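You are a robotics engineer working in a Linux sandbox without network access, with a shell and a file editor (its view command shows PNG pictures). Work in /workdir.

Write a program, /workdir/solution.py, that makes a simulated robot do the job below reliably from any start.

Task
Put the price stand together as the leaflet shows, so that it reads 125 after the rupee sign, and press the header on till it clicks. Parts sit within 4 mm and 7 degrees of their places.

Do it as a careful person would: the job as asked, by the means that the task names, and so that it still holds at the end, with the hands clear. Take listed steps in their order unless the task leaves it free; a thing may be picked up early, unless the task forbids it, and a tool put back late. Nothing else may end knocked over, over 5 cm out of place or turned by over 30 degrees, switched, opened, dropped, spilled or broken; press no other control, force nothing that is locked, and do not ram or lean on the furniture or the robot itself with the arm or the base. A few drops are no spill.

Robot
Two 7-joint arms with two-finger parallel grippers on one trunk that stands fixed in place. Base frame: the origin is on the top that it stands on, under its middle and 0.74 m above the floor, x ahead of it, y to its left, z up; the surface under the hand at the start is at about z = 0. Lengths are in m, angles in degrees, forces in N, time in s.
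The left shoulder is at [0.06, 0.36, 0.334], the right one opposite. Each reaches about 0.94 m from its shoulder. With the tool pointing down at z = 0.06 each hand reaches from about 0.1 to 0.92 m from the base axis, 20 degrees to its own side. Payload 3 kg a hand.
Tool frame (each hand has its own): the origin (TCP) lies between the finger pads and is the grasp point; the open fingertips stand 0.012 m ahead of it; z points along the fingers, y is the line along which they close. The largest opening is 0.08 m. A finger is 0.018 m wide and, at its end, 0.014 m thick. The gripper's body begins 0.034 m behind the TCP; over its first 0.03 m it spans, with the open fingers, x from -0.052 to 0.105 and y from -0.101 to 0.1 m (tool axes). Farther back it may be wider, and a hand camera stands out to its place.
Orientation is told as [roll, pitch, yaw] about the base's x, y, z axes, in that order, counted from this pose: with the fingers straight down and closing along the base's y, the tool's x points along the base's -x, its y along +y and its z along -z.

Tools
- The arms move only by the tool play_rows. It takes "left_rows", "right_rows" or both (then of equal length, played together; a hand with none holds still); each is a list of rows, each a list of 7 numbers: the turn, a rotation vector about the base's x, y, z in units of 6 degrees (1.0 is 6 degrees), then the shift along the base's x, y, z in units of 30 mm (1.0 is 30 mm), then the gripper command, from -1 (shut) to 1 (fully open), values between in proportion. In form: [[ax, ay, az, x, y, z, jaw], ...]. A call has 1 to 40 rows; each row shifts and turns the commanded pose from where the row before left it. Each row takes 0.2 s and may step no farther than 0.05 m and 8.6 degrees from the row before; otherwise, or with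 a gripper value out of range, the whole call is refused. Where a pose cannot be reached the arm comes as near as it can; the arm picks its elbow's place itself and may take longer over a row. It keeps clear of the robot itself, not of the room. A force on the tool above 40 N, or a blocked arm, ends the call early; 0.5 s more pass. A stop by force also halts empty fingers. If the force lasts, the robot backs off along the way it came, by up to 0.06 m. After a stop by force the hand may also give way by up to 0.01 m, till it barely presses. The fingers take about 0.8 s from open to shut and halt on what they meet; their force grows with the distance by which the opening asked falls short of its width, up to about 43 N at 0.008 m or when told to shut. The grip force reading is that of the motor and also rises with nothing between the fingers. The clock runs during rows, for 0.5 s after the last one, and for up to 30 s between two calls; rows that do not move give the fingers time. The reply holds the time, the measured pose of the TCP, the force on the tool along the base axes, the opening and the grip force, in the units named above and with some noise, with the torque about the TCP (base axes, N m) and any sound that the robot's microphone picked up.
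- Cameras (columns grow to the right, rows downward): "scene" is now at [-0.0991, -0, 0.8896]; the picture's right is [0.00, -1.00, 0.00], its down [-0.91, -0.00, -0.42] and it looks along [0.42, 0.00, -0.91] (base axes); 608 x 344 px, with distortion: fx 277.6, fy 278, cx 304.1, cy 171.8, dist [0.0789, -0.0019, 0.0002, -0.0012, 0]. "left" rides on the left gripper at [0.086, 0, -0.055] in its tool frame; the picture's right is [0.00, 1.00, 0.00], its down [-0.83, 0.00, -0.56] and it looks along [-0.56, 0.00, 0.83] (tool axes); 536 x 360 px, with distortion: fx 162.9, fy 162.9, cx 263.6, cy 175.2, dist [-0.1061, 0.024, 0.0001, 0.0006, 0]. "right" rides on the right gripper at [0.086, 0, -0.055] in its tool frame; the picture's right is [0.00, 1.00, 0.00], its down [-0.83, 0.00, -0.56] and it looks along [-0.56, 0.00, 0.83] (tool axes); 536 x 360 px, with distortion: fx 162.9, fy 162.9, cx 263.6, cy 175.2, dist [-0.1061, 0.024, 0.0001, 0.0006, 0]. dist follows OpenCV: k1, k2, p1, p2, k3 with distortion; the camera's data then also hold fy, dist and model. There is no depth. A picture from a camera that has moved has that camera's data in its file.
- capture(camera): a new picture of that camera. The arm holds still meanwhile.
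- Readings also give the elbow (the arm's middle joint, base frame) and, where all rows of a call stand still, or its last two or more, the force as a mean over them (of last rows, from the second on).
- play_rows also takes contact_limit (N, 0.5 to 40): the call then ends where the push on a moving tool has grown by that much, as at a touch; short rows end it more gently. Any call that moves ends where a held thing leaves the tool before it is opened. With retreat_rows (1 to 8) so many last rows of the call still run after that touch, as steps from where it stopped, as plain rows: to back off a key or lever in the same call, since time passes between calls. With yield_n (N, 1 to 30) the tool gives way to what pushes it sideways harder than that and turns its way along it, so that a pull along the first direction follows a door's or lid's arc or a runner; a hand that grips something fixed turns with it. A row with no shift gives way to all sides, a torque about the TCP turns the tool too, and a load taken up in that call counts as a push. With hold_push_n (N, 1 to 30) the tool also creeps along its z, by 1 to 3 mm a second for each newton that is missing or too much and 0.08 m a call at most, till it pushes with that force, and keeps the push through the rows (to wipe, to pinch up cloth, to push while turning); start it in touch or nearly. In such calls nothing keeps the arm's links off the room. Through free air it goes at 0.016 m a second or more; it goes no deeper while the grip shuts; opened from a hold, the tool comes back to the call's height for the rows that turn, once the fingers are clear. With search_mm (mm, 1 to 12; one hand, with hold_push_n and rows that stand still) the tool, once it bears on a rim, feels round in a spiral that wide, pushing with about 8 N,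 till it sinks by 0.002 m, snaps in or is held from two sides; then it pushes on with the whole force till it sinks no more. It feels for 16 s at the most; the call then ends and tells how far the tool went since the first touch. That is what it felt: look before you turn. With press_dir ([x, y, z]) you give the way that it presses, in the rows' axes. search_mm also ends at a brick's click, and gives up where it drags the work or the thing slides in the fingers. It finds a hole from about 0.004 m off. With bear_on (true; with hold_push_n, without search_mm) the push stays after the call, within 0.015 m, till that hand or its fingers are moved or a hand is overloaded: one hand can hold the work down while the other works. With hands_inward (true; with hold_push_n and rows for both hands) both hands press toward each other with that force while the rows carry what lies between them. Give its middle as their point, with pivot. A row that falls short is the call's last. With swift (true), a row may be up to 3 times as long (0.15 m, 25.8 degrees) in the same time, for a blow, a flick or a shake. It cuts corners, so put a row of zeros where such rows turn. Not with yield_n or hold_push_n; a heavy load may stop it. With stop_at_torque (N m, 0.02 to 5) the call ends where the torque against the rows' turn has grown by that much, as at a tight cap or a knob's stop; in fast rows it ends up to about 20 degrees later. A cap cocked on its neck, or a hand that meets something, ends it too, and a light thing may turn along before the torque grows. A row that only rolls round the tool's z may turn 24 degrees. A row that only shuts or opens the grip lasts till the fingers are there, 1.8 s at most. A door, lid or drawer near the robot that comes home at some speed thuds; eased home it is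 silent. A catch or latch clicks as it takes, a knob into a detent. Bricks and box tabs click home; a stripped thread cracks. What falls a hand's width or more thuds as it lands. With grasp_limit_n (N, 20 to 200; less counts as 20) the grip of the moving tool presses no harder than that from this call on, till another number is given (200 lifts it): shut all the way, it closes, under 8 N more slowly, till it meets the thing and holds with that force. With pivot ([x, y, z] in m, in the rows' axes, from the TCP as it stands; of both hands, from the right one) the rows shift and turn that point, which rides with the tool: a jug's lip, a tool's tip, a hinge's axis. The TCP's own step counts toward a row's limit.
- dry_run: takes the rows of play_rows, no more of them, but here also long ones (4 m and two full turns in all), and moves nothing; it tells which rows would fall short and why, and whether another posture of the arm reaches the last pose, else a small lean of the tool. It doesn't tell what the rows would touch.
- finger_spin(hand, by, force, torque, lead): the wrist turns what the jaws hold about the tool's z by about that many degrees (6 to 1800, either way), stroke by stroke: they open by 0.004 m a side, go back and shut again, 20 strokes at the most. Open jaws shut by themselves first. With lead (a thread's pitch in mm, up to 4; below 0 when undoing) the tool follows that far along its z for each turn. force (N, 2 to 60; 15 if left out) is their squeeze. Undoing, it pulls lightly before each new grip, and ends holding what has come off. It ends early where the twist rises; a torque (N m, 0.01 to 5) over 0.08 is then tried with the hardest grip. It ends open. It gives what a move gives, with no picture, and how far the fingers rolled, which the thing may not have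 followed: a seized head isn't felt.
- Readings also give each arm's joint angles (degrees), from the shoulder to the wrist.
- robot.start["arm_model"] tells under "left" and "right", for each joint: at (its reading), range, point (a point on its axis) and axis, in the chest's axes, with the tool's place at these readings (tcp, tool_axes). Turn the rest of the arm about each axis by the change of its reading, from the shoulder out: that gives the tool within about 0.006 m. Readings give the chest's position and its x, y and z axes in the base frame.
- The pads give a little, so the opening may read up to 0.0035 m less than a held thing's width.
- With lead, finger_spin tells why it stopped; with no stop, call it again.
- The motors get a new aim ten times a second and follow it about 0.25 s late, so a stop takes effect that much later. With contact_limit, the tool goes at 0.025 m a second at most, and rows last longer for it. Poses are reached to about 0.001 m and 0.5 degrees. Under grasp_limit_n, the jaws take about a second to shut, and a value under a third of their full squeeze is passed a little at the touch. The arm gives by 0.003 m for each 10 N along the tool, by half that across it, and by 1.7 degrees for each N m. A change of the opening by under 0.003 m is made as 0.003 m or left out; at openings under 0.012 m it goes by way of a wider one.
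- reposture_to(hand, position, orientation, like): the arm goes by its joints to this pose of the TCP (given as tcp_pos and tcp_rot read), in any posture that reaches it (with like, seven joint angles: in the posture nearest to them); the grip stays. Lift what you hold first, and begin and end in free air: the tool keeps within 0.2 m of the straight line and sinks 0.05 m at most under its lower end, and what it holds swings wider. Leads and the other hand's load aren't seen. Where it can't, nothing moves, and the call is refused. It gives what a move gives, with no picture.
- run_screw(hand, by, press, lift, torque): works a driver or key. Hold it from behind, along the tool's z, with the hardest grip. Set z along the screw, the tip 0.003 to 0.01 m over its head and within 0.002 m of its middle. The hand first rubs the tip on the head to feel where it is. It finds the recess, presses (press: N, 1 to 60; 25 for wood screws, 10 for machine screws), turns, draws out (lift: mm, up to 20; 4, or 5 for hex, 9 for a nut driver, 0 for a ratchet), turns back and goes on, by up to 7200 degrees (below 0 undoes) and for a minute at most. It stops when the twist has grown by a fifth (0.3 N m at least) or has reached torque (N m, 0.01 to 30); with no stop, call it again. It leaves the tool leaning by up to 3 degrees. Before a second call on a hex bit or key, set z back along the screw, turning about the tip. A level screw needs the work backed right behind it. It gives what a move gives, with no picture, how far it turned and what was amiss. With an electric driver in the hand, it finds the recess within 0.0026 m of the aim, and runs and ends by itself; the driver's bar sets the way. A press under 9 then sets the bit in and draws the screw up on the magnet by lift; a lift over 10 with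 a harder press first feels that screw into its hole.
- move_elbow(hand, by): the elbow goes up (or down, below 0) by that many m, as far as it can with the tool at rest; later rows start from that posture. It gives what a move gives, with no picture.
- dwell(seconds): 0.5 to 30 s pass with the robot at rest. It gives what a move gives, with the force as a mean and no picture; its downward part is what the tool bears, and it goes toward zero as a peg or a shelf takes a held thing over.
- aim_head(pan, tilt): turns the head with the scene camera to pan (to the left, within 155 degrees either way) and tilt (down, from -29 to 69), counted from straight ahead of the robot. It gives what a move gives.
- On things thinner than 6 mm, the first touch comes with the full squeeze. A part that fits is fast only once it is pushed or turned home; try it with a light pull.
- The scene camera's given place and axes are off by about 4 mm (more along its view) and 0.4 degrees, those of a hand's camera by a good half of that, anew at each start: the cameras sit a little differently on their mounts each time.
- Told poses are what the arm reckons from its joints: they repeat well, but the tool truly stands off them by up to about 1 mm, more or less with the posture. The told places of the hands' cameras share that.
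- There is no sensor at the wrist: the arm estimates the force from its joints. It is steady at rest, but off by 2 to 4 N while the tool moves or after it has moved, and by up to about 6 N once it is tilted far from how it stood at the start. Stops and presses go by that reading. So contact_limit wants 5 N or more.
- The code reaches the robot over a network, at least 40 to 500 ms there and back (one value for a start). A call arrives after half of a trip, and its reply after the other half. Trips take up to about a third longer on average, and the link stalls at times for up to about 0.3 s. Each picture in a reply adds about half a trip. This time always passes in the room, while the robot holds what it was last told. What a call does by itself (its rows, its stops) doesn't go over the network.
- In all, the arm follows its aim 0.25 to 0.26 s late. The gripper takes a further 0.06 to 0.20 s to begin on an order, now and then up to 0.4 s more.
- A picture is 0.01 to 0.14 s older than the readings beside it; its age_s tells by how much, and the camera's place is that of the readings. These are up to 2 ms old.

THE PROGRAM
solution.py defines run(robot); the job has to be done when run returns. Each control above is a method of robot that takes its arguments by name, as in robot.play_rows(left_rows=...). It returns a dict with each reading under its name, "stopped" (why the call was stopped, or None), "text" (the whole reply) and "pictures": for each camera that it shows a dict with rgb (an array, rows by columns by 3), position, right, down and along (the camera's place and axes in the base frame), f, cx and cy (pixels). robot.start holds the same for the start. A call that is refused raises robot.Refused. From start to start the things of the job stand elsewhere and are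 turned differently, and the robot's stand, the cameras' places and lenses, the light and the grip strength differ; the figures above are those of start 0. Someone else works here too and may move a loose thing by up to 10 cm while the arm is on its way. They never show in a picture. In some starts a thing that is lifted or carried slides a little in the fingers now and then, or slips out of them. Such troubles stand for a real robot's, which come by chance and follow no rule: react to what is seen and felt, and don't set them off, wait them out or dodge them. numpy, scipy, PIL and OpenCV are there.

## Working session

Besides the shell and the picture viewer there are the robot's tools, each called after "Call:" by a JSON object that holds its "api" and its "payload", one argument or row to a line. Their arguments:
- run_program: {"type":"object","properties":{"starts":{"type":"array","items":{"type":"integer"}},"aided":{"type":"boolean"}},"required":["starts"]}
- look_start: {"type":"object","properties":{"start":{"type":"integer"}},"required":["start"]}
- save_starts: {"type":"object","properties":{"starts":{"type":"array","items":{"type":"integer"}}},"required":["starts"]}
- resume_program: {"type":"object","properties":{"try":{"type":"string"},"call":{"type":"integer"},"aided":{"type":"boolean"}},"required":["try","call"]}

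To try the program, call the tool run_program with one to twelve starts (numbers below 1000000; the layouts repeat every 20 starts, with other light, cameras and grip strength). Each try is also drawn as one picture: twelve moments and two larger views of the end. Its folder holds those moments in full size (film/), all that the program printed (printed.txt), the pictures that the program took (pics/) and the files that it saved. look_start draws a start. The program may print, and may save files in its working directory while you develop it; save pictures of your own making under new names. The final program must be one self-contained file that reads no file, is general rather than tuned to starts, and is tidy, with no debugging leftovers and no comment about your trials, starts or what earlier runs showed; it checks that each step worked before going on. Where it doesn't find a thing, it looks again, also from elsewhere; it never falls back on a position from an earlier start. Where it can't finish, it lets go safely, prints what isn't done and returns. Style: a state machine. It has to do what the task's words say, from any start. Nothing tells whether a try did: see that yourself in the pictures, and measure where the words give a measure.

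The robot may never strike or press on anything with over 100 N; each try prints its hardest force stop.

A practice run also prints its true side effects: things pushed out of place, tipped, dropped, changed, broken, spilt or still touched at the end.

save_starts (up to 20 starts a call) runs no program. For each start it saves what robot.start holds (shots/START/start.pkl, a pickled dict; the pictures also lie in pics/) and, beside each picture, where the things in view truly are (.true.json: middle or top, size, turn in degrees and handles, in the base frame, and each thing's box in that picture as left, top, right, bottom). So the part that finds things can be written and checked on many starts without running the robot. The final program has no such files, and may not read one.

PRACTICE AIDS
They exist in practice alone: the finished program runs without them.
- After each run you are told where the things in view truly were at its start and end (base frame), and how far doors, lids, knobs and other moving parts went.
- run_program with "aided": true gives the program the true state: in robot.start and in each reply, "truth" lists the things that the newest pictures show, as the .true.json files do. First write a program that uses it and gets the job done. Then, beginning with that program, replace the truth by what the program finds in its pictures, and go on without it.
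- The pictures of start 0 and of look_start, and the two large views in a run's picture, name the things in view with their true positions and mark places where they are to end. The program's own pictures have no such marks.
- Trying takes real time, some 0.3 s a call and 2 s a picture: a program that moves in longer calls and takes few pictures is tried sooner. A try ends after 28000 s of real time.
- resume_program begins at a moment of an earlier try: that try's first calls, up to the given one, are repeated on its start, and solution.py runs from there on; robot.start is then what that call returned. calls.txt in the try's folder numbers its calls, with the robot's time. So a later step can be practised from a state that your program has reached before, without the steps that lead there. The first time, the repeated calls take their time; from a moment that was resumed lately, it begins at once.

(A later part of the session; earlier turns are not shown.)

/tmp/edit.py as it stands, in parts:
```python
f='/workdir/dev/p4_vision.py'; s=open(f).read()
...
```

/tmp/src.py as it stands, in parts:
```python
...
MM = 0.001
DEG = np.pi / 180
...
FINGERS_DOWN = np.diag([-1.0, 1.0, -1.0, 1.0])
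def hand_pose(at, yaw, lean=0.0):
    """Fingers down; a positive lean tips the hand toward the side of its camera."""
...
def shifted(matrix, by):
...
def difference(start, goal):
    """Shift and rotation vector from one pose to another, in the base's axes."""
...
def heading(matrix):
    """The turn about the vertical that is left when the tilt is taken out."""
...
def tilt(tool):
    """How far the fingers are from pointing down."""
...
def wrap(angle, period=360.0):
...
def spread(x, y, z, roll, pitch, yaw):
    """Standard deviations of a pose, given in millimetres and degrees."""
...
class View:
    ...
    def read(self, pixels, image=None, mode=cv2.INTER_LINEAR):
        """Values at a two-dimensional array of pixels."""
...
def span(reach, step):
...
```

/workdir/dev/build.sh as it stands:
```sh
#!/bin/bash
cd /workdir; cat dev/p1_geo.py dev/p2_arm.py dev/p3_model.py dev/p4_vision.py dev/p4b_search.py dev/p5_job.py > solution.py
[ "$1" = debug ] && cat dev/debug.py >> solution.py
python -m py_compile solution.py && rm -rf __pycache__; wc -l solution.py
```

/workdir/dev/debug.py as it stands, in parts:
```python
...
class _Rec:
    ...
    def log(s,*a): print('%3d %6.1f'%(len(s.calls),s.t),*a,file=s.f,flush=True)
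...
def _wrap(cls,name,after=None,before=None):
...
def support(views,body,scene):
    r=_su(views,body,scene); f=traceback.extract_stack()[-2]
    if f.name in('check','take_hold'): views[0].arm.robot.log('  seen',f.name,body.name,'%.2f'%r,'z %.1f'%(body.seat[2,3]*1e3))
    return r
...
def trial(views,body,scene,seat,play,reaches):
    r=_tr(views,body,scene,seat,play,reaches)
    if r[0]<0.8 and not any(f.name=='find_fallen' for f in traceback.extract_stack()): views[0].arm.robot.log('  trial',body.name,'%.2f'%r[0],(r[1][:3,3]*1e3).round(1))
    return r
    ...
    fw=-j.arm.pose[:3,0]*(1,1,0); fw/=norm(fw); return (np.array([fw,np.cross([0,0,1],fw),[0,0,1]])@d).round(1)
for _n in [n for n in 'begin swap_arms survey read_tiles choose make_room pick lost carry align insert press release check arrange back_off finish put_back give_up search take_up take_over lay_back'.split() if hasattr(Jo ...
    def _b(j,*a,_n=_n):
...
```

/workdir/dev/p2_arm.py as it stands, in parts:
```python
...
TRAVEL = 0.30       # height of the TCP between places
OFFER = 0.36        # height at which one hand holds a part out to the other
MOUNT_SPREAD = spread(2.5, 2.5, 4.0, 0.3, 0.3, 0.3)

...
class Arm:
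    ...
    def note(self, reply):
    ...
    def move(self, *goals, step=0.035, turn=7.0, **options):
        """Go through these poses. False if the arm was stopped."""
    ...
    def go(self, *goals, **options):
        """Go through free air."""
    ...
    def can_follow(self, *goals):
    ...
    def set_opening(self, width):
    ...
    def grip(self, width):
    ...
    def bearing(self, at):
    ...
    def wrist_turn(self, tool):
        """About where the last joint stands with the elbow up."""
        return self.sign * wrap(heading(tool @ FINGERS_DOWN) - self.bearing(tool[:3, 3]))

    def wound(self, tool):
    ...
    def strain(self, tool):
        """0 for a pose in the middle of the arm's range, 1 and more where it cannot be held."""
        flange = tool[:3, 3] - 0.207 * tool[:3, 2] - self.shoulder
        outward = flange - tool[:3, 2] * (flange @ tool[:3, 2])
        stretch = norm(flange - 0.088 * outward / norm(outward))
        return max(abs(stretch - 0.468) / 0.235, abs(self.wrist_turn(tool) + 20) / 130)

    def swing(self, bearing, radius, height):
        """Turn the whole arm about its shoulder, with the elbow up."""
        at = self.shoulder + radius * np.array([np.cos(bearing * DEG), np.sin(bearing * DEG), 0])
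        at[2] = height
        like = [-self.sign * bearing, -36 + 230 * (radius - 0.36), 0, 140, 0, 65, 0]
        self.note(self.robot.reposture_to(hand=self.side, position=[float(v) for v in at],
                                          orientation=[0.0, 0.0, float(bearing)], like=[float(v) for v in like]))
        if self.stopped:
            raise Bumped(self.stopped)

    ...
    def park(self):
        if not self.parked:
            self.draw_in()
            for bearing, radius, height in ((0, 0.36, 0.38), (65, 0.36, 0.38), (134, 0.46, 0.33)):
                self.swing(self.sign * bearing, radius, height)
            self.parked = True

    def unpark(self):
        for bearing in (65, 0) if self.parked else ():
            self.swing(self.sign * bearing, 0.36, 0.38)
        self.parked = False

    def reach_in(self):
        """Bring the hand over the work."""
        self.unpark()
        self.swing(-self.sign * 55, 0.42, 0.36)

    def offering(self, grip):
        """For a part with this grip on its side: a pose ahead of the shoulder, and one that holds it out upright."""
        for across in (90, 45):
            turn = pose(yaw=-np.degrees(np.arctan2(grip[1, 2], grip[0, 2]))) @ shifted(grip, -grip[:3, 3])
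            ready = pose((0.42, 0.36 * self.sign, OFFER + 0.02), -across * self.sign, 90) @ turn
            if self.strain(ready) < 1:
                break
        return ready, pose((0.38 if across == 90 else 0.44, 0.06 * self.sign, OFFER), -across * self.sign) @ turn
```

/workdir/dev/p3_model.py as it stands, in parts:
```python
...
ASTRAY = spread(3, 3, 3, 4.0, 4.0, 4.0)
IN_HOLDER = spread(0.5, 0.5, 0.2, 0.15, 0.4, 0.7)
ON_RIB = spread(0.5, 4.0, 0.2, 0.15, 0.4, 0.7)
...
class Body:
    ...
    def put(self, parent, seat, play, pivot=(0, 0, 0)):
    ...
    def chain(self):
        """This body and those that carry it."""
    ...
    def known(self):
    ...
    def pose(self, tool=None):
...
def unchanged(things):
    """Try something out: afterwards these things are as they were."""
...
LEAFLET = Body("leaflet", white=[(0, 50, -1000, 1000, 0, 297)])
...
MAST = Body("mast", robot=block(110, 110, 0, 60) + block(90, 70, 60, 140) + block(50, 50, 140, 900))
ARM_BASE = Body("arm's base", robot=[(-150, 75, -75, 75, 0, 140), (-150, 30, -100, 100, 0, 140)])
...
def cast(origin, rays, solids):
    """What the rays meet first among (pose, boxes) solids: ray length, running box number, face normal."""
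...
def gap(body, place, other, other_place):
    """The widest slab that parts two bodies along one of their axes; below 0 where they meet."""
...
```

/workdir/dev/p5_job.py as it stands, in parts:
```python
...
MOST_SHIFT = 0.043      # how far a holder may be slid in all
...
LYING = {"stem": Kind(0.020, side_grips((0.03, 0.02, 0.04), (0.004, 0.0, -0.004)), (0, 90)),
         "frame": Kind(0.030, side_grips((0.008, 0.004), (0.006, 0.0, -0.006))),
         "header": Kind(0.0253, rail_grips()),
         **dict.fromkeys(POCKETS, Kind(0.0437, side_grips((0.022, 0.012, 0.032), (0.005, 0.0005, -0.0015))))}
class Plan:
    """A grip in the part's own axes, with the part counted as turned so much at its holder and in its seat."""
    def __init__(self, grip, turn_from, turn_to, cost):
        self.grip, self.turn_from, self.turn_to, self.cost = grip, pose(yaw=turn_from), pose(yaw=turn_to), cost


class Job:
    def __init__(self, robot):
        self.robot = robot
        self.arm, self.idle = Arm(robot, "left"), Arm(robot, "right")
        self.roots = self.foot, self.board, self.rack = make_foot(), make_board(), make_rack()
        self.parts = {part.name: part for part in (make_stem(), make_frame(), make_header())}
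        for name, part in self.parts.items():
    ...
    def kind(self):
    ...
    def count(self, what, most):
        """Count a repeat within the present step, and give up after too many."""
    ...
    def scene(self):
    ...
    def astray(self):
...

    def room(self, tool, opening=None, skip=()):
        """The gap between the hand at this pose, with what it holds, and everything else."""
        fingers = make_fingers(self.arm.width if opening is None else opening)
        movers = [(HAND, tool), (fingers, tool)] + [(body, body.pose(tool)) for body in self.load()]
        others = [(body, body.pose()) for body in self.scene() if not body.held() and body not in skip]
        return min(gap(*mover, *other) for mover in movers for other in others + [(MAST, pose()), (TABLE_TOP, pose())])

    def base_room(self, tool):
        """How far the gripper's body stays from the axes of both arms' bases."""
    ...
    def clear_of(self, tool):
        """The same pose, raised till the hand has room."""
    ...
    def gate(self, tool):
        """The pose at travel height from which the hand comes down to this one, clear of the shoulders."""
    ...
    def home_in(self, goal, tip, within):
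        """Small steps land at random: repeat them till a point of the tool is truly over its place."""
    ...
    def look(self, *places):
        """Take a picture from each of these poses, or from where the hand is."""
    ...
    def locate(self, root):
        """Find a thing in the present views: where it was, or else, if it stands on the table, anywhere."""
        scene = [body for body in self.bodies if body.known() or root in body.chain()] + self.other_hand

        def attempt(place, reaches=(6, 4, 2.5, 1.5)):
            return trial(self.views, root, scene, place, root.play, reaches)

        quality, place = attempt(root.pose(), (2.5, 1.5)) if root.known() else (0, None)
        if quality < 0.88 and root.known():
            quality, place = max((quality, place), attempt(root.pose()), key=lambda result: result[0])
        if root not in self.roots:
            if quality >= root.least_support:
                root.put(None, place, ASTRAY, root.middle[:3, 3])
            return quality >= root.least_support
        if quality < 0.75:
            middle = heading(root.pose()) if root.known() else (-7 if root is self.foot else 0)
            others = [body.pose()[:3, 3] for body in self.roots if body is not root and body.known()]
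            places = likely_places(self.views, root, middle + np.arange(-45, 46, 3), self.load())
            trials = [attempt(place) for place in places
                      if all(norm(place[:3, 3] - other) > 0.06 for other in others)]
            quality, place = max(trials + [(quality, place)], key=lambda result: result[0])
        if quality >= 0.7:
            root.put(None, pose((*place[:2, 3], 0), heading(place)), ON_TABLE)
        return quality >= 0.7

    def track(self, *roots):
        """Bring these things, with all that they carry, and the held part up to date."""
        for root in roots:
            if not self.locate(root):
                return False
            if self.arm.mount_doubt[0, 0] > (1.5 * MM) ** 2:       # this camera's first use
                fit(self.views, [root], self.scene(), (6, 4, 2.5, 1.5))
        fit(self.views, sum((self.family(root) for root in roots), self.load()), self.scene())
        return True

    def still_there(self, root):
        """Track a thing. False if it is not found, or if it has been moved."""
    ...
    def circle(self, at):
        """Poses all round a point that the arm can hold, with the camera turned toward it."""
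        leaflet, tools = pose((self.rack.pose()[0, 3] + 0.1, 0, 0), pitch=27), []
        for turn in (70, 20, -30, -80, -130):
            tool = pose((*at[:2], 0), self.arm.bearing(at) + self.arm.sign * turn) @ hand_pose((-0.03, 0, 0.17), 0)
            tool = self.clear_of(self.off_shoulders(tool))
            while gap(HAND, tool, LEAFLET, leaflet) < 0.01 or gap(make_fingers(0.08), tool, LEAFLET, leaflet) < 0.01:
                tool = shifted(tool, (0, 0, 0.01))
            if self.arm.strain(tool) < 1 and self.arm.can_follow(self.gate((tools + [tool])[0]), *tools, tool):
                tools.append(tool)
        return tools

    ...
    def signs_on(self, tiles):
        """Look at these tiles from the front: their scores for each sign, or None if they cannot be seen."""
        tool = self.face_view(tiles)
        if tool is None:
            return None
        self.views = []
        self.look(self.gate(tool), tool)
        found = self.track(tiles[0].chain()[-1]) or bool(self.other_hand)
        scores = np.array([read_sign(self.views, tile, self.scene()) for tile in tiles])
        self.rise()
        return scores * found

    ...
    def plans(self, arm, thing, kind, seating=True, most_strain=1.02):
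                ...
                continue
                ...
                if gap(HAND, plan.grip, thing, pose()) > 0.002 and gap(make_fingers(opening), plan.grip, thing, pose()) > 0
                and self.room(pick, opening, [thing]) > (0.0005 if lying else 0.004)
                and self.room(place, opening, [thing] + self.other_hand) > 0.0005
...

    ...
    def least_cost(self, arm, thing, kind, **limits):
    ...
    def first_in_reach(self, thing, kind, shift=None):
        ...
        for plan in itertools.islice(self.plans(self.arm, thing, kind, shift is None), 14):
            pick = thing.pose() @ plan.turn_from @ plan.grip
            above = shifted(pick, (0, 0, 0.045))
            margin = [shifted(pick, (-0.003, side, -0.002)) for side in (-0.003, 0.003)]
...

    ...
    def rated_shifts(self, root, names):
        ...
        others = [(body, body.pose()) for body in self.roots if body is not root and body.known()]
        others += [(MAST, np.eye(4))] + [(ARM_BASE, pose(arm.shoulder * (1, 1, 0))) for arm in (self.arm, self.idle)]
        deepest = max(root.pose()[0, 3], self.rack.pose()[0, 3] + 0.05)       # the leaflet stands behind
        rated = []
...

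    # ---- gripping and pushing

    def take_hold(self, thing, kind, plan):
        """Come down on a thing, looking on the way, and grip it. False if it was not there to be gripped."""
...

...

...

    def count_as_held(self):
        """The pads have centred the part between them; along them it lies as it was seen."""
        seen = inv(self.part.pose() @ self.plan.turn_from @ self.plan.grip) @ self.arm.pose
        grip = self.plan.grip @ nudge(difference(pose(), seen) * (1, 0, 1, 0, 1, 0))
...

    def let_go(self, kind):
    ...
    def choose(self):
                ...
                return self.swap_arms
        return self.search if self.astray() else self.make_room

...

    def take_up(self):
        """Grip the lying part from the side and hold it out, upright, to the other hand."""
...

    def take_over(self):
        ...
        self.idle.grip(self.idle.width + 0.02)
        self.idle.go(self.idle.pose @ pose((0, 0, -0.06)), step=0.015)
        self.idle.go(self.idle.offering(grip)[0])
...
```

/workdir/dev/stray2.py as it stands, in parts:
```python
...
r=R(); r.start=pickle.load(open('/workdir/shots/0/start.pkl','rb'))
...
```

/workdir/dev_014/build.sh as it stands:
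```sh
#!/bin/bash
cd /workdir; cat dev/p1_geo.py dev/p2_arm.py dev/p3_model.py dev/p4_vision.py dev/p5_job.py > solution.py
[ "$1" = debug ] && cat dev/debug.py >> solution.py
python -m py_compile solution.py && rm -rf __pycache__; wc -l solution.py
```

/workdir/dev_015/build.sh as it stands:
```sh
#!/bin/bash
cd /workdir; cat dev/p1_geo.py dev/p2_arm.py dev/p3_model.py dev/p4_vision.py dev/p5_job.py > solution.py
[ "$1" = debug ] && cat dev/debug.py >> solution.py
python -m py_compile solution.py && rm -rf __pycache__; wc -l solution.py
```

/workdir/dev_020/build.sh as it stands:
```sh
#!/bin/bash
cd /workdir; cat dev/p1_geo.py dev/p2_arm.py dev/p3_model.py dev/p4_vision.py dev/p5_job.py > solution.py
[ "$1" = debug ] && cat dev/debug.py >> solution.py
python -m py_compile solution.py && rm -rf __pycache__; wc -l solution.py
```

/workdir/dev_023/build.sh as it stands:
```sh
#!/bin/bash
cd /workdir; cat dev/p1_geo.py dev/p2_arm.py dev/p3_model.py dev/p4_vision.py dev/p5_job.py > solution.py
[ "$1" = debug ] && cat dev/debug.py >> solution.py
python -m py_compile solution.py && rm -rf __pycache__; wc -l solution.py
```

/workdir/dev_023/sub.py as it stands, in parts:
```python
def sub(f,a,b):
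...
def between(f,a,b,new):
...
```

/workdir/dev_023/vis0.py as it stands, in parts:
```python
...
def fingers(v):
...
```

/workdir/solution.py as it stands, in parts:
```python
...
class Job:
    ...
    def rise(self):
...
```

View /tmp/a.png

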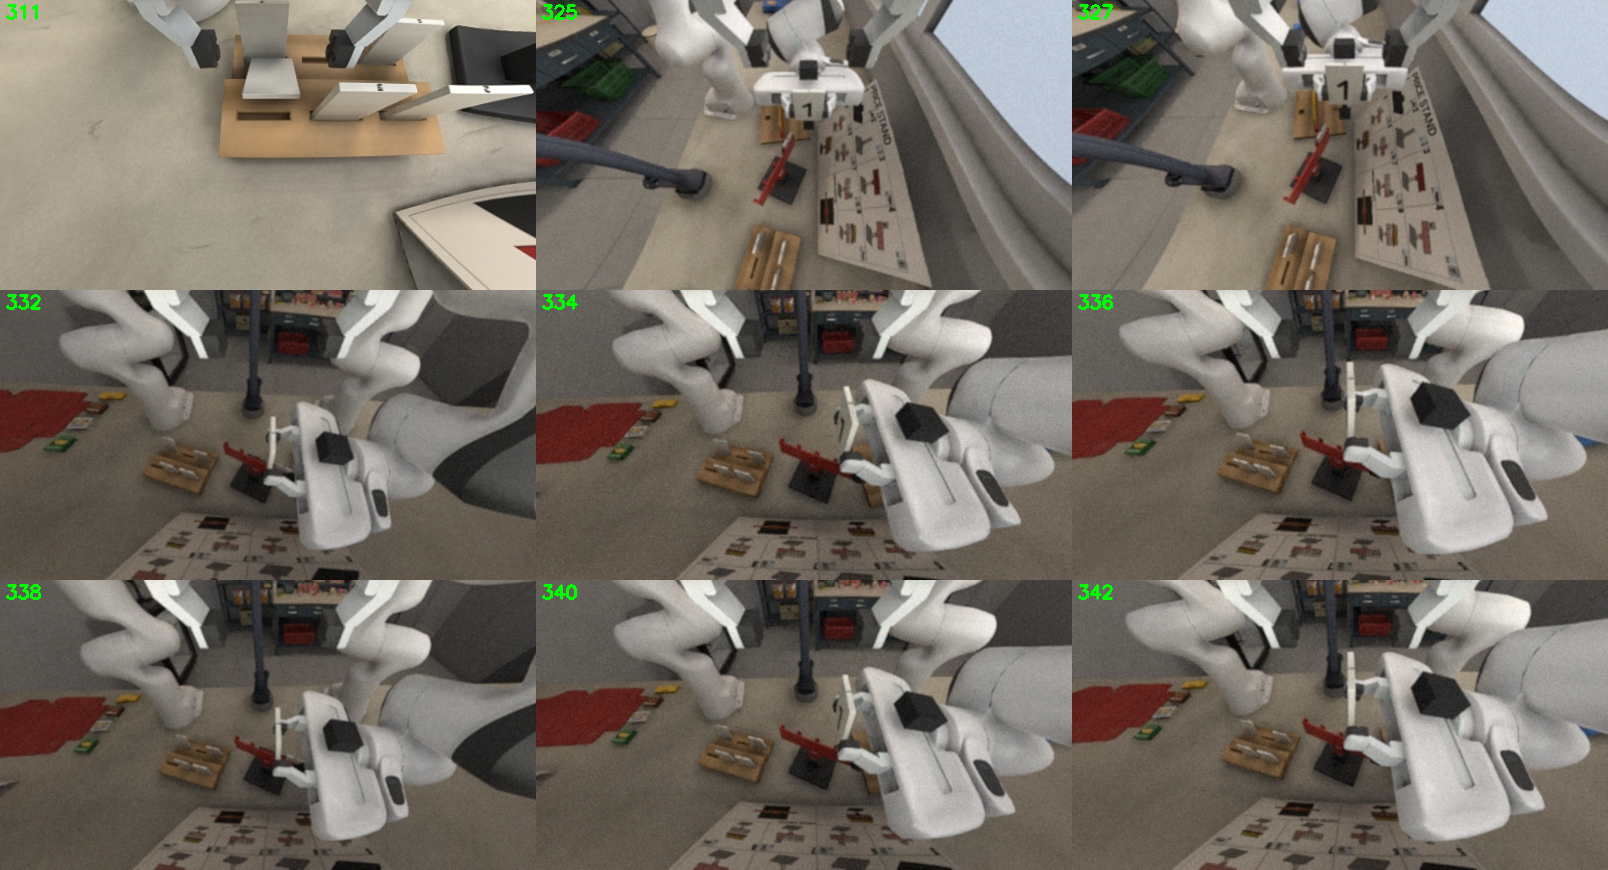

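```bash
cd /workdir && cp -r dev dev_026 && cat dev/sub.py && python - <<'E'
exec(open('/workdir/dev/sub.py').read())
A='dev/p2_arm.py'; J='dev/p5_job.py'; M='dev/p3_model.py'
sub(A,'OFFER = 0.36 ','OFFER = 0.40 ')
sub(A,'''        return self.sign * wrap(heading(tool @ FINGERS_DOWN) - self.bearing(tool[:3, 3]))
''','''        return wrap(self.sign * (heading(tool @ FINGERS_DOWN) - self.bearing(tool[:3, 3])) - WRIST_MIDDLE) + WRIST_MIDDLE
''')
sub(A,'abs(self.wrist_turn(tool) + 20) / 130)','abs(self.wrist_turn(tool) - WRIST_MIDDLE) / 155)')
sub(A,'MOUNT_SPREAD = ','WRIST_MIDDLE = -45  # of the last joint\'s range\nMOUNT_SPREAD = ')
s=open(A).read(); i=s.index('    def offering(')
s=s[:i]+'''    def ahead(self, bearing, radius, height):
        """A level pose that faces away from the shoulder; a positive bearing is to the arm's own side."""
        return pose((*self.shoulder[:2], height), self.sign * bearing) @ pose((radius, 0, 0))

    def offering(self, grip):
        """For a part with this grip on its side: a pose ahead of the shoulder, and one that holds it out upright."""
        turn = pose(yaw=-np.degrees(np.arctan2(grip[1, 2], grip[0, 2]))) @ shifted(grip, -grip[:3, 3])
        return self.ahead(-15, 0.42, OFFER) @ pose(pitch=90) @ turn, self.ahead(-55, 0.60, OFFER) @ turn


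'''
open(A,'w').write(s)
sub(A,'''        at = self.shoulder + radius * np.array([np.cos(bearing * DEG), np.sin(bearing * DEG), 0])
        at[2] = height
        like = [-self.sign * bearing, -36 + 230 * (radius - 0.36), 0, 140, 0, 65, 0]
        self.note(self.robot.reposture_to(hand=self.side, position=[float(v) for v in at],
                                          orientation=[0.0, 0.0, float(bearing)], like=[float(v) for v in like]))
''','''        like = [-bearing, -36 + 230 * (radius - 0.36), 0, 140, 0, 65, 0]
        self.note(self.robot.reposture_to(hand=self.side, position=self.ahead(bearing, radius, height)[:3, 3].tolist(),
                                          orientation=[0, 0, self.sign * bearing], like=like))
''')
sub(A,'self.swing(self.sign * bearing, radius, height)','self.swing(bearing, radius, height)')
sub(A,'self.swing(self.sign * bearing, 0.36, 0.38)','self.swing(bearing, 0.36, 0.38)')
sub(A,'self.swing(-self.sign * 55, 0.42, 0.36)','self.swing(-55, 0.42, 0.36)')
sub(M,'IN_HOLDER =','HELD_OUT = spread(1.5, 1.5, 1.5, 1.5, 1.5, 1.5)\nIN_HOLDER =')

# held-out part: always from the giver's grip
sub(J,'''        quality, place = attempt(root.pose(), (2.5, 1.5)) if root.known() else (0, None)
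''','''        if self.other_hand and root is self.part:
            return self.locate_held_out()
        quality, place = attempt(root.pose(), (2.5, 1.5)) if root.known() else (0, None)
''')
sub(J,'''    def track(self, *roots):''','''    def locate_held_out(self):
        """The part in the other hand may have drooped or sunk between the pads."""
        part, in_hand, fits = self.part, self.taken_up[2], []
        for droop, depth in itertools.product(span(18, 6), span(3.5, 3.5)):
            start = self.idle.pose @ pose((0, 0, depth * MM), pitch=droop) @ in_hand
            quality, place = trial(self.views, part, self.scene(), start, HELD_OUT, (3, 2, 1.5))
            fits.append((quality - abs(droop) / 150 - abs(depth) / 100, place))
        quality, place = max(fits + [(part.least_support, self.idle.pose @ in_hand)], key=lambda result: result[0])
        part.put(None, place, HELD_OUT, part.middle[:3, 3])
        return True

    def track(self, *roots):''')
sub(J,"found = self.track(tiles[0].chain()[-1]) or bool(self.other_hand)","found = self.track(tiles[0].chain()[-1])")
between(J,'    def take_hold(self','    def count_as_held','''    def look_down(self, thing, kind, plan):
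        """Come down toward a grip, looking on the way. False if the thing is not where it was."""
        root = thing.chain()[-1]
        self.arm.set_opening(max(0.06, kind.thickness + 0.026))
        self.views = []
        self.look(self.gate(plan.above(thing, 0.045)))
        if not self.still_there(root):
            return False
        aside = max((0.03, -0.03), key=lambda aside: self.base_room(plan.above(thing, 0.06, aside)))
        self.look(self.clear_of(plan.above(thing, 0.06, aside)), self.clear_of(plan.above(thing, 0.035)))
        if not self.still_there(root):
            return False
        return bool(self.other_hand) or support(self.views[-2:], thing, self.scene()) >= thing.least_support

    def feel_down(self, thing, plan):
        """On to a grip and a little farther, till the fingertips touch. False if they touched too early."""
        if self.arm.move(plan.above(thing, 0.005), step=0.005, contact_limit=8):
            self.arm.move(plan.above(thing, -0.005), step=0.001, contact_limit=6)
        return self.arm.pose[2, 3] < plan.above(thing, 0.0035)[2, 3]

    def take_hold(self, thing, kind, plan):
        """Come down on a thing and grip it. False if it was not there to be gripped."""
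        if not self.look_down(thing, kind, plan):
            return False
        self.arm.grip(kind.thickness + 0.02)
        goal = plan.above(thing, 0)
        if kind in LYING.values():
            down = self.feel_down(thing, plan)
        else:
            down = self.arm.move(goal, step=0.005, contact_limit=8) and self.home_in(goal, (0, 0, 0), 0.6 * MM)
        if not down:
            self.arm.go(plan.above(thing, 0.04))
            return False
        self.arm.grip(0)
        if abs(self.arm.width - kind.thickness) > 0.003:
            self.let_go(kind)
            return False
        return True

''')
sub(J,'''pose(yaw=turn_to), cost

''','''pose(yaw=turn_to), cost

    def above(self, thing, height, aside=0.0):
        """The hand's pose this far over the grip, and to the side along its closing line."""
        tool = thing.pose() @ self.turn_from @ self.grip
        up = np.cross(tool[:3, 1], np.cross((0, 0, 1), tool[:3, 1]))
        return shifted(tool, height * up / norm(up) + aside * tool[:3, 1])

''')
sub(J,"seen = inv(self.part.pose() @ self.plan.turn_from @ self.plan.grip) @ self.arm.pose","seen = inv(self.plan.above(self.part, 0)) @ self.arm.pose")
sub(J,"            pick = thing.pose() @ plan.turn_from @ plan.grip\n            above =","            pick = plan.above(thing, 0)\n            above =")
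sub(J,"self.room(pick, opening, [thing]) > (0.0005 if lying else 0.004)","self.room(pick, opening, [thing]) > (0.0005 if lying or self.idle.laden else 0.004)")
sub(J,"self.idle.go(self.idle.pose @ pose((0, 0, -0.06)), step=0.015)","self.idle.go(self.idle.pose @ pose((0, 0, -0.09)), step=0.015)")
sub(J,"return self.search if self.astray() else self.make_room","return self.drag if self.astray() else self.make_room")
sub(J,'''    def take_up(self):''','''    def drag(self):
        """No grip is in reach where the fallen part lies: draw it out with the shut fingers."""
        self.count("dragging the fallen part", 6)
        part, touch = self.part, (self.part.pose() @ self.part.middle)[:3, 3] + (0, 0, 0.2)
        touch[2] -= cast(touch, np.array([(0, 0, -1.0)]), [(part.pose(), part.hull)])[0][0]
        tips = [hand_pose(touch, yaw, lean) @ pose((0, 0, -0.012))
                for yaw, lean in itertools.product(range(0, 360, 30), (0, 15, -15, 30, -30))]
        tips.sort(key=lambda tool: tilt(tool) / 1000 - min(self.base_room(tool), 0.14))
        for shift in self.ways_out()[:3]:
            paths = ([self.gate(tool), tool, shifted(tool, shift)] for tool in tips)
            free = (path for path in paths
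                    if all(self.arm.strain(tool) < 1 and self.room(tool, 0, [part]) > 0.002 for tool in path))
            path = next((path for path in itertools.islice(free, 4) if self.arm.can_follow(*path)), None)
            if path:
                break
        else:
            return self.swap_arms
        plan = Plan(inv(part.pose()) @ path[1], 0, 0, 0)
        if self.look_down(part, self.kind, plan):
            self.arm.grip(0)
            if self.feel_down(part, plan):
                self.arm.move(shifted(self.arm.pose, shift), step=0.003, contact_limit=12)
                part.put(None, shifted(part.pose(), shift), ASTRAY)
                self.counts.pop((len(self.todo), "finding the part"), None)
            self.arm.go(shifted(self.arm.pose, (0, 0, 0.04)), step=0.01)
        return self.search

    def take_up(self):''')
sub(J,'''    # ---- gripping and pushing
''','''    def ways_out(self):
        """Free ways to drag the fallen part, first those after which it is easiest to grip and has most room."""
        part, start = self.part, self.part.pose()
        others = self.fixtures() + [(LEAFLET, self.leaflet())]
        others += [(body, body.pose()) for body in self.scene() if body is not part]
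        rated = []
        for angle in range(0, 360, 30):
            shift = MOST_SHIFT * pose(yaw=angle)[:3, 0]
            gaps = np.array([[gap(part, shifted(start, share * shift), *other) for other in others]
                             for share in (0, 0.15, 0.5, 1)])
            if (gaps >= np.minimum(gaps[0] - 0.001, 0.003)).all():
                with unchanged([part]):
                    part.put(None, shifted(start, shift), ASTRAY)
                    cost = min(self.least_cost(arm, part, LYING[self.todo[0]]) for arm in (self.arm, self.idle))
                rated.append((cost + np.exp(-gaps[-1] / 0.04).sum(), shift))
        return [shift for _, shift in sorted(rated, key=lambda entry: entry[0])]

    # ---- gripping and pushing
''')
sub(J,'''        others += [(MAST, np.eye(4))] + [(ARM_BASE, pose(arm.shoulder * (1, 1, 0))) for arm in (self.arm, self.idle)]
''','''        others += self.fixtures()
''')
sub(J,'''    def room(self, tool''','''    def fixtures(self):
        return [(MAST, pose())] + [(ARM_BASE, pose(arm.shoulder * (1, 1, 0))) for arm in (self.arm, self.idle)]

    def leaflet(self):
        """The nearest that the leaflet may stand, leaning back behind the holders."""
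        return pose((self.rack.pose()[0, 3] + 0.1, 0, 0), pitch=27)

    def room(self, tool''')
sub(J,"leaflet, tools = pose((self.rack.pose()[0, 3] + 0.1, 0, 0), pitch=27), []","leaflet, tools = self.leaflet(), []")
D='dev/debug.py'
sub(D,"search take_up take_over","search drag take_up take_over")
sub(D,"if f.name in('check','take_hold')","if f.name in('check','look_down')")
open(D,'a').write('''_wrap(Job,'ways_out',lambda j,r: j.robot.log('  ways',[list((s*1e3).round()[:2].astype(int)) for s in r[:4]]))
_wrap(Job,'feel_down',lambda j,r,thing,plan: j.robot.log('  felt',r,(difference(plan.above(thing,0),j.arm.pose)*U).round(1),j.arm.stopped and 'touch',j.arm.force))
''')
sub(D,"not any(f.name=='find_fallen' for f","not any(f.name in('find_fallen','locate_held_out') for f")
E
cat dev/layouts.py | head -40
```

```text
def sub(f,a,b):
    f='/workdir/dev/'+f; s=open(f).read(); assert s.count(a)==1,(f,s.count(a),a); open(f,'w').write(s.replace(a,b))
def between(f,a,b,new):
    f='/workdir/dev/'+f; s=open(f).read(); i=s.index(a); j=s.index(b,i+1) if b else len(s); open(f,'w').write(s[:i]+new+s[j:])
"""best plan per part and arm in every layout, without the robot"""
import sys,json,glob,pickle
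exec(''.join(open(f'/workdir/dev/{f}.py').read() for f in('p1_geo','p2_arm','p3_model','p4_vision','p4b_search','p5_job')))
class R: pass
def job_for(s):
    t={}
    for f in glob.glob(f'/workdir/shots/{s}/**/*.true.json',recursive=True):
        x=json.load(open(f)); t.update({y['name']:y for y in (x['things'] if isinstance(x,dict) else x)})
    t.setdefault('parts holder',dict(centre=[.212,.2],yaw=-90)); t.setdefault('tile holder',dict(centre=[.275,-.2],yaw=-90))
    r=R(); r.start=pickle.load(open(f'/workdir/shots/{s}/start.pkl','rb')); j=Job(r)
    for b,n in((j.foot,'price stand foot'),(j.board,'parts holder'),(j.rack,'tile holder')):
        h=t[n]['yaw']+90; b.put(None,pose((*t[n]['centre'][:2],0),wrap(h+7,90)-7 if b is j.foot else h),ON_TABLE)
    for tile,n in zip(j.tiles,['5','rupee','7','2','3','1']): tile.name=n; j.parts[n]=tile
    return j
if __name__=='__main__':
  import time; np.set_printoptions(precision=1,suppress=True)
  for s in sys.argv[1:]:
    s,*d=s.split(','); j=job_for(int(s)); t=time.time()
    if d: j.foot.seat=shifted(j.foot.seat,(float(d[0])/1e3,float(d[1])/1e3,0))
    c=j.outlook(ORDER); print(s,d,c,end=' ')
    if c.max()==NO_WAY:
        for costs,sh in j.rated_shifts(j.foot,ORDER):
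            if (costs==NO_WAY).sum()<(c==NO_WAY).sum(): print('->',(sh*1e3).round(),costs,end=' '); break
    print('%.0fs'%(time.time()-t),flush=True)Traceback (most recent call last):
  File "<stdin>", line 3, in <module>
  File "<string>", line 2, in sub
FileNotFoundError: [Errno 2] No such file or directory: '/workdir/dev/dev/p2_arm.py'
```

```bash
ls -t /tmp/bash_jobs.*/ | head -3; ls /tmp/bash_jobs.*/$(ls -t /tmp/bash_jobs.*/ | sed -n 2p)
```

```text
ea6a9282edb6
ef9dfc231b20
pid
rc
stderr
stdout
waiter
```

```bash
cd /workdir && cat > /tmp/e1.py <<'E'
exec(open('/workdir/dev/sub.py').read())
A='p2_arm.py'; J='p5_job.py'; M='p3_model.py'; D='debug.py'
sub(A,'OFFER = 0.36 ','OFFER = 0.40 ')
sub(A,'''        return self.sign * wrap(heading(tool @ FINGERS_DOWN) - self.bearing(tool[:3, 3]))
''','''        turn = self.sign * (heading(tool @ FINGERS_DOWN) - self.bearing(tool[:3, 3]))
        return WRIST_MIDDLE + wrap(turn - WRIST_MIDDLE)
''')
sub(A,'abs(self.wrist_turn(tool) + 20) / 130)','abs(self.wrist_turn(tool) - WRIST_MIDDLE) / 155)')
sub(A,'MOUNT_SPREAD = ','WRIST_MIDDLE = -45  # of the last joint\'s range\nMOUNT_SPREAD = ')
between(A,'    def offering(',None,'''    def ahead(self, bearing, radius, height):
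        """A level pose that faces away from the shoulder; a positive bearing is to the arm's own side."""
        return pose((*self.shoulder[:2], height), self.sign * bearing) @ pose((radius, 0, 0))

    def offering(self, grip):
        """For a part with this grip on its side: a pose ahead of the shoulder, and one that holds it out upright."""
        turn = pose(yaw=-np.degrees(np.arctan2(grip[1, 2], grip[0, 2]))) @ shifted(grip, -grip[:3, 3])
        return self.ahead(-15, 0.42, OFFER) @ pose(pitch=90) @ turn, self.ahead(-55, 0.60, OFFER) @ turn


''')
sub(A,'''        at = self.shoulder + radius * np.array([np.cos(bearing * DEG), np.sin(bearing * DEG), 0])
        at[2] = height
        like = [-self.sign * bearing, -36 + 230 * (radius - 0.36), 0, 140, 0, 65, 0]
        self.note(self.robot.reposture_to(hand=self.side, position=[float(v) for v in at],
                                          orientation=[0.0, 0.0, float(bearing)], like=[float(v) for v in like]))
''','''        like = [-bearing, -36 + 230 * (radius - 0.36), 0, 140, 0, 65, 0]
        self.note(self.robot.reposture_to(hand=self.side, position=self.ahead(bearing, radius, height)[:3, 3].tolist(),
                                          orientation=[0, 0, self.sign * bearing], like=like))
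''')
sub(A,'self.swing(self.sign * bearing, radius, height)','self.swing(bearing, radius, height)')
sub(A,'self.swing(self.sign * bearing, 0.36, 0.38)','self.swing(bearing, 0.36, 0.38)')
sub(A,'self.swing(-self.sign * 55, 0.42, 0.36)','self.swing(-55, 0.42, 0.36)')
sub(M,'IN_HOLDER =','HELD_OUT = spread(1.5, 1.5, 1.5, 1.5, 1.5, 1.5)\nIN_HOLDER =')
sub(J,'''        quality, place = attempt(root.pose(), (2.5, 1.5)) if root.known() else (0, None)
''','''        if self.other_hand and root is self.part:
            return self.locate_held_out()
        quality, place = attempt(root.pose(), (2.5, 1.5)) if root.known() else (0, None)
''')
sub(J,'''    def track(self, *roots):''','''    def locate_held_out(self):
        """The part in the other hand may have drooped or sunk between the pads."""
        part, in_hand, fits = self.part, self.taken_up[2], []
        for droop, depth in itertools.product(span(18, 6), span(3.5, 3.5)):
            start = self.idle.pose @ pose((0, 0, depth * MM), pitch=droop) @ in_hand
            quality, place = trial(self.views, part, self.scene(), start, HELD_OUT, (3, 2, 1.5))
            fits.append((quality - abs(droop) / 150 - abs(depth) / 100, place))
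        quality, place = max(fits + [(part.least_support, self.idle.pose @ in_hand)], key=lambda result: result[0])
        part.put(None, place, HELD_OUT, part.middle[:3, 3])
        return True

    def track(self, *roots):''')
sub(J,"found = self.track(tiles[0].chain()[-1]) or bool(self.other_hand)","found = self.track(tiles[0].chain()[-1])")
between(J,'    def take_hold(self','    def count_as_held','''    def look_down(self, thing, kind, plan):
        """Come down toward a grip, looking on the way. False if the thing is not where it was."""
        root = thing.chain()[-1]
        self.arm.set_opening(max(0.06, kind.thickness + 0.026))
        self.views = []
        self.look(self.gate(plan.above(thing, 0.045)))
        if not self.still_there(root):
            return False
        aside = max((0.03, -0.03), key=lambda aside: self.base_room(plan.above(thing, 0.06, aside)))
        self.look(self.clear_of(plan.above(thing, 0.06, aside)), self.clear_of(plan.above(thing, 0.035)))
        if not self.still_there(root):
            return False
        return bool(self.other_hand) or support(self.views[-2:], thing, self.scene()) >= thing.least_support

    def feel_down(self, thing, plan):
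        """On to a grip and a little farther, till the fingertips touch. False if they touched too early."""
        if self.arm.move(plan.above(thing, 0.005), step=0.005, contact_limit=8):
            self.arm.move(plan.above(thing, -0.005), step=0.001, contact_limit=6)
        return self.arm.pose[2, 3] < plan.above(thing, 0.0035)[2, 3]

    def take_hold(self, thing, kind, plan):
        """Come down on a thing and grip it. False if it was not there to be gripped."""
        if not self.look_down(thing, kind, plan):
            return False
        self.arm.grip(kind.thickness + 0.02)
        goal = plan.above(thing, 0)
        if kind in LYING.values():
            down = self.feel_down(thing, plan)
        else:
            down = self.arm.move(goal, step=0.005, contact_limit=8) and self.home_in(goal, (0, 0, 0), 0.6 * MM)
        if not down:
            self.arm.go(plan.above(thing, 0.04))
            return False
        self.arm.grip(0)
        if abs(self.arm.width - kind.thickness) > 0.003:
            self.let_go(kind)
            return False
        return True

''')
sub(J,'''pose(yaw=turn_to), cost

''','''pose(yaw=turn_to), cost

    def above(self, thing, height, aside=0.0):
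        """The hand's pose this far over the grip, and to the side along its closing line."""
        tool = thing.pose() @ self.turn_from @ self.grip
        up = np.cross(tool[:3, 1], np.cross((0, 0, 1), tool[:3, 1]))
        return shifted(tool, height * up / norm(up) + aside * tool[:3, 1])

''')
sub(J,"seen = inv(self.part.pose() @ self.plan.turn_from @ self.plan.grip) @ self.arm.pose","seen = inv(self.plan.above(self.part, 0)) @ self.arm.pose")
sub(J,"            pick = thing.pose() @ plan.turn_from @ plan.grip\n            above =","            pick = plan.above(thing, 0)\n            above =")
sub(J,"self.room(pick, opening, [thing]) > (0.0005 if lying else 0.004)","self.room(pick, opening, [thing]) > (0.0005 if lying or self.idle.laden else 0.004)")
sub(J,"self.idle.go(self.idle.pose @ pose((0, 0, -0.06)), step=0.015)","self.idle.go(self.idle.pose @ pose((0, 0, -0.09)), step=0.015)")
sub(J,"return self.search if self.astray() else self.make_room","return self.drag if self.astray() else self.make_room")
sub(J,'''    def take_up(self):''','''    def drag(self):
        """No grip is in reach where the fallen part lies: draw it out with the shut fingers."""
        self.count("dragging the fallen part", 6)
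        part, touch = self.part, (self.part.pose() @ self.part.middle)[:3, 3] + (0, 0, 0.2)
        touch[2] -= cast(touch, np.array([(0, 0, -1.0)]), [(part.pose(), part.hull)])[0][0]
        tips = [hand_pose(touch, yaw, lean) @ pose((0, 0, -0.012))
                for yaw, lean in itertools.product(range(0, 360, 30), (0, 15, -15, 30, -30))]
        tips.sort(key=lambda tool: tilt(tool) / 1000 - min(self.base_room(tool), 0.14))
        for shift in self.ways_out()[:3]:
            paths = ([self.gate(tool), tool, shifted(tool, shift)] for tool in tips)
            free = (path for path in paths
                    if all(self.arm.strain(tool) < 1 and self.room(tool, 0, [part]) > 0.002 for tool in path))
            path = next((path for path in itertools.islice(free, 4) if self.arm.can_follow(*path)), None)
            if path:
                break
        else:
            return self.swap_arms
        plan = Plan(inv(part.pose()) @ path[1], 0, 0, 0)
        if self.look_down(part, self.kind, plan):
            self.arm.grip(0)
            if self.feel_down(part, plan):
                self.arm.move(shifted(self.arm.pose, shift), step=0.003, contact_limit=12)
                part.put(None, shifted(part.pose(), shift), ASTRAY)
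                self.counts.pop((len(self.todo), "finding the part"), None)
            self.arm.go(shifted(self.arm.pose, (0, 0, 0.04)), step=0.01)
        return self.search

    def take_up(self):''')
sub(J,'''    # ---- gripping and pushing
''','''    def ways_out(self):
        """Free ways to drag the fallen part, first those after which it is easiest to grip and has most room."""
        part, start = self.part, self.part.pose()
        others = self.fixtures() + [(LEAFLET, self.leaflet())]
        others += [(body, body.pose()) for body in self.scene() if body is not part]
        rated = []
        for angle in range(0, 360, 30):
            shift = MOST_SHIFT * pose(yaw=angle)[:3, 0]
            gaps = np.array([[gap(part, shifted(start, share * shift), *other) for other in others]
                             for share in (0, 0.15, 0.5, 1)])
            if (gaps >= np.minimum(gaps[0] - 0.001, 0.003)).all():
                with unchanged([part]):
                    part.put(None, shifted(start, shift), ASTRAY)
                    cost = min(self.least_cost(arm, part, LYING[self.todo[0]]) for arm in (self.arm, self.idle))
                rated.append((cost + np.exp(-gaps[-1] / 0.04).sum(), shift))
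        return [shift for _, shift in sorted(rated, key=lambda entry: entry[0])]

    # ---- gripping and pushing
''')
sub(J,'''        others += [(MAST, np.eye(4))] + [(ARM_BASE, pose(arm.shoulder * (1, 1, 0))) for arm in (self.arm, self.idle)]
''','''        others += self.fixtures()
''')
sub(J,'''    def room(self, tool''','''    def fixtures(self):
        return [(MAST, pose())] + [(ARM_BASE, pose(arm.shoulder * (1, 1, 0))) for arm in (self.arm, self.idle)]

    def leaflet(self):
        """The nearest that the leaflet may stand, leaning back behind the holders."""
        return pose((self.rack.pose()[0, 3] + 0.1, 0, 0), pitch=27)

    def room(self, tool''')
sub(J,"leaflet, tools = pose((self.rack.pose()[0, 3] + 0.1, 0, 0), pitch=27), []","leaflet, tools = self.leaflet(), []")
sub(D,"search take_up take_over","search drag take_up take_over")
sub(D,"if f.name in('check','take_hold')","if f.name in('check','look_down')")
open('/workdir/dev/'+D,'a').write('''_wrap(Job,'ways_out',lambda j,r: j.robot.log('  ways',[[int(v) for v in s[:2]*1e3] for s in r[:4]]))
_wrap(Job,'feel_down',lambda j,r,thing,plan: j.robot.log('  felt',r,(difference(plan.above(thing,0),j.arm.pose)*U).round(1),j.arm.stopped and 'touch',j.arm.force))
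''')
sub(D,"not any(f.name=='find_fallen' for f","not any(f.name in('find_fallen','locate_held_out') for f")
E
python /tmp/e1.py && dev/build.sh debug && python dev/layouts.py 0 2 4 8 10 11 13 15 17 18 && python dev/stray2.py 2>&1 | tail -30
```

```text
1874 solution.py
0 [] [0.6 0.2 0.3 0.2 0.1 1.6 0.1] 0s
2 [] [2.5 0.  0.5 1.  6.  6.  1. ] -> [36. 21.  0.] [2.5 0.  0.4 1.  1.6 0.1 1. ] 14s
4 [] [0.3 0.5 0.4 0.1 0.1 0.1 0.2] 0s
8 [] [0.1 0.2 0.3 0.5 0.2 6.  0.1] -> [ 0. 42.  0.] [0.1 0.2 0.3 0.5 0.2 0.2 0.2] 14s
10 [] [2.7 0.6 0.4 0.3 0.3 0.2 1.6] 0s
11 [] [0.5 0.4 0.4 0.4 0.3 0.3 0.4] 0s
13 [] [0.1 0.  0.4 0.6 0.3 6.  0.1] -> [-25.  14.   0.] [0.1 0.  0.4 0.6 0.3 0.3 0.2] 11s
15 [] [2.7 0.3 0.7 0.8 0.3 0.3 2.3] 0s
17 [] [0.2 0.3 0.9 0.1 0.  0.4 0.2] 0s
18 [] [0.4 0.6 2.5 2.3 0.  0.  0.2] 0s
140:1       [ 298. -289.   74.] [ 0.5 -0.1 -0.4] t0/0 up1 | L top c0.2 [ 0.  0. 66.] side None take None | R top None side None take None 0s
140:5       [296. -83.   1.] [ 0.6 -0.2 -2.2] t89/90 up1 | L top None side None take None | R top None side None take None 1s
140:stem    [176. 267.  23.] [ 0.8  1.6 -1. ] t109/110 up0 | L top None side None take None | R top None side c4.8 [ 8. -0. 20.] take c0.2 [ 0.  0. 73.] 0s
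140:frame   [400. 304.  25.] [0.6 1.3 0.4] t108/108 up1 | L top None side c0.9 [-6.  0.  8.] take c0.0 [ 0.  0. 68.] | R top None side c1.7 [-6.  0.  8.] take c0.4 [ 0.  0. 68.] 0s
140:header  [310. 278.  31.] [ 0.2  1.4 -0. ] t78/80 up1 | L top None side None take None | R top None side c2.2 [-16.  55.  13.] take c0.9 [  0. -20.  50.] 0s
141:2       [ 326. -107.   40.] [ 0.1  0.7 -1.6] t89/90 up0 | L top None side None take None | R top None side None take None 0s
141:rupee   [ 200. -183.    1.] [-0.5  1.  -1.8] t89/90 up0 | L top None side c1.0 [14. -0. 22.] take c1.1 [ 0.  0. 66.] | R top None side None take None 0s
141:stem    [254. 321.  51.] [-0.2 -1.6 -1.3] t17/16 up0 | L top None side None take None | R top c0.9 [ 0.  0. 73.] side None take None 0s
141:frame   [396. 334.  57.] [-0.5 -1.   0.3] t0/0 up0 | L top c0.4 [ 0.  0. 68.] side None take None | R top c1.1 [ 0.  0. 68.] side None take None 0s
141:header  [355. 333.  37.] [-0.7 -1.4  0. ] t72/72 up1 | L top None side None take None | R top None side c1.7 [-16. -55.  13.] take c1.1 [ 0. 20. 50.] 0s
144:1       [ 321. -281.   38.] [-0.2  0.8 -0.3] t125/125 up0 | L top None side c2.7 [14. -0. 22.] take c1.1 [ 0.  0. 66.] | R top None side None take None 0s
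144:rupee   [ 328. -274.   38.] [ 8.1 -0.3 -5.1] t81/125 up1 | L top None side c2.2 [-14.   0.  12.] take c0.3 [ 0.  0. 66.] | R top None side None take None 0s
144:stem    [225. 295.  23.] [-1.1  0.2 -1.1] t110/111 up0 | L top None side None take None | R top None side c1.6 [12. -0. 30.] take c0.0 [ 0.  0. 73.] 0s
144:header  [355. 300.  36.] [-1.1 -0.1  0.2] t73/73 up1 | L top None side None take None | R top None side c1.6 [-16. -55.  13.] take c0.5 [ 0. 20. 50.] 0s
144:frame   [463. 343.  16.] [-1.  -0.5  0.1] t89/90 up1 | L top None side c2.1 [-18.   0.   8.] take c0.4 [ 0.  0. 68.] | R top None side None take None 0s
151:5       [137. -94.   1.] [-1.1  0.1 -1.6] t90/90 up0 | L top None side None take None | R top None side None take None 1s
151:1       [ 238. -282.   41.] [-0.7 -0.5 -0.1] t108/108 up0 | L top None side c3.1 [14. -0. 22.] take c1.0 [ 0.  0. 66.] | R top None side None take None 0s
151:stem    [174. 242.  23.] [-0.5 -0.3 -1.4] t110/111 up0 | L top None side None take None | R top None side c5.2 [ 8. -0. 30.] take c0.1 [ 0.  0. 73.] 0s
151:frame   [416. 281.  14.] [ 0.  -0.4 -0.3] t94/95 up1 | L top None side c2.1 [-18.   0.   8.] take c0.2 [ 0.  0. 68.] | R top None side c2.1 [-18.   0.   8.] take c0.5 [ 0.  0. 68.] 0s
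151:header  [302. 277.  31.] [ 0.3  0.  -0.4] t80/80 up1 | L top None side None take None | R top None side c1.1 [-16. -55.  13.] take c1.0 [ 0. 20. 50.] 0s
152:2       [ 384. -185.    2.] [-0.3 -1.1 -1.2] t89/90 up1 | L top None side None take None | R top None side None take None 0s
152:5       [ 248. -140.   48.] [-0.1 -0.9 -0.2] t15/15 up0 | L top c0.7 [ 0.  0. 66.] side None take None | R top c3.8 [ 0.  8. 66.] side None take None 0s
152:stem    [173. 230.  22.] [-1.4  0.5 -1.6] t108/109 up0 | L top None side None take None | R top None side c5.5 [ 8. -0. 20.] take c0.2 [ 0.  0. 73.] 0s
152:frame   [404. 253.  24.] [-1.1  0.2 -0. ] t108/109 up1 | L top None side c0.9 [-6.  0.  8.] take c0.1 [ 0.  0. 68.] | R top None side c0.9 [-6.  0.  8.] take c0.4 [ 0.  0. 68.] 0s
152:header  [306. 264.  31.] [-0.8  0.1  0.3] t80/80 up1 | L top None side None take None | R top None side c1.2 [-16. -55.  13.] take c0.9 [ 0. 20. 50.] 0s
157:5       [ 185. -120.    2.] [-0.7  0.4 -1. ] t89/90 up0 | L top None side c2.2 [14. -0. 32.] take c1.1 [ 0.  0. 66.] | R top None side c3.0 [14. -0. 32.] take c1.3 [ 0.  0. 66.] 1s
157:1       [ 281. -424.    2.] [-0.8  0.4 -0.7] t90/90 up0 | L top None side c2.9 [14. -0. 22.] take c1.2 [ 0.  0. 66.] | R top None side None take None 0s
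157:stem    [259. 321.  52.] [-1.  -0.7 -0.1] t16/17 up0 | L top None side None take None | R top c2.0 [ 0.  0. 73.] side None take None 0s
157:frame   [470. 288.  12.] [-1.2 -0.3  0. ] t96/98 up1 | L top None side c0.4 [-6.  0.  8.] take c0.3 [ 0.  0. 68.] | R top None side c1.2 [-6.  0.  8.] take c0.1 [ 0.  0. 68.] 0s
157:header  [358. 298.  31.] [-2.  -0.6 -0.3] t79/80 up1 | L top None side None take None | R top None side c1.2 [-16. -55.  13.] take c0.6 [ 0. 20. 50.] 0s
```

```bash
cd /workdir && cat > dev/bd.sh <<'E'
#!/bin/bash
# debug build that drops the named parts once; ONLY="stem frame header" shortens the job
cd /workdir; dev/build.sh debug >/dev/null; echo "_DROP='$*'.split()" >> solution.py
[ -n "$ONLY" ] && echo "ORDER[:]='$ONLY'.split(); Job.finish=lambda j: j.rise()" >> solution.py
cat dev/drop2.py >> solution.py; python -m py_compile solution.py; rm -rf __pycache__
E
ONLY="stem frame header" dev/bd.sh stem frame header
```

```text
(no output)
```

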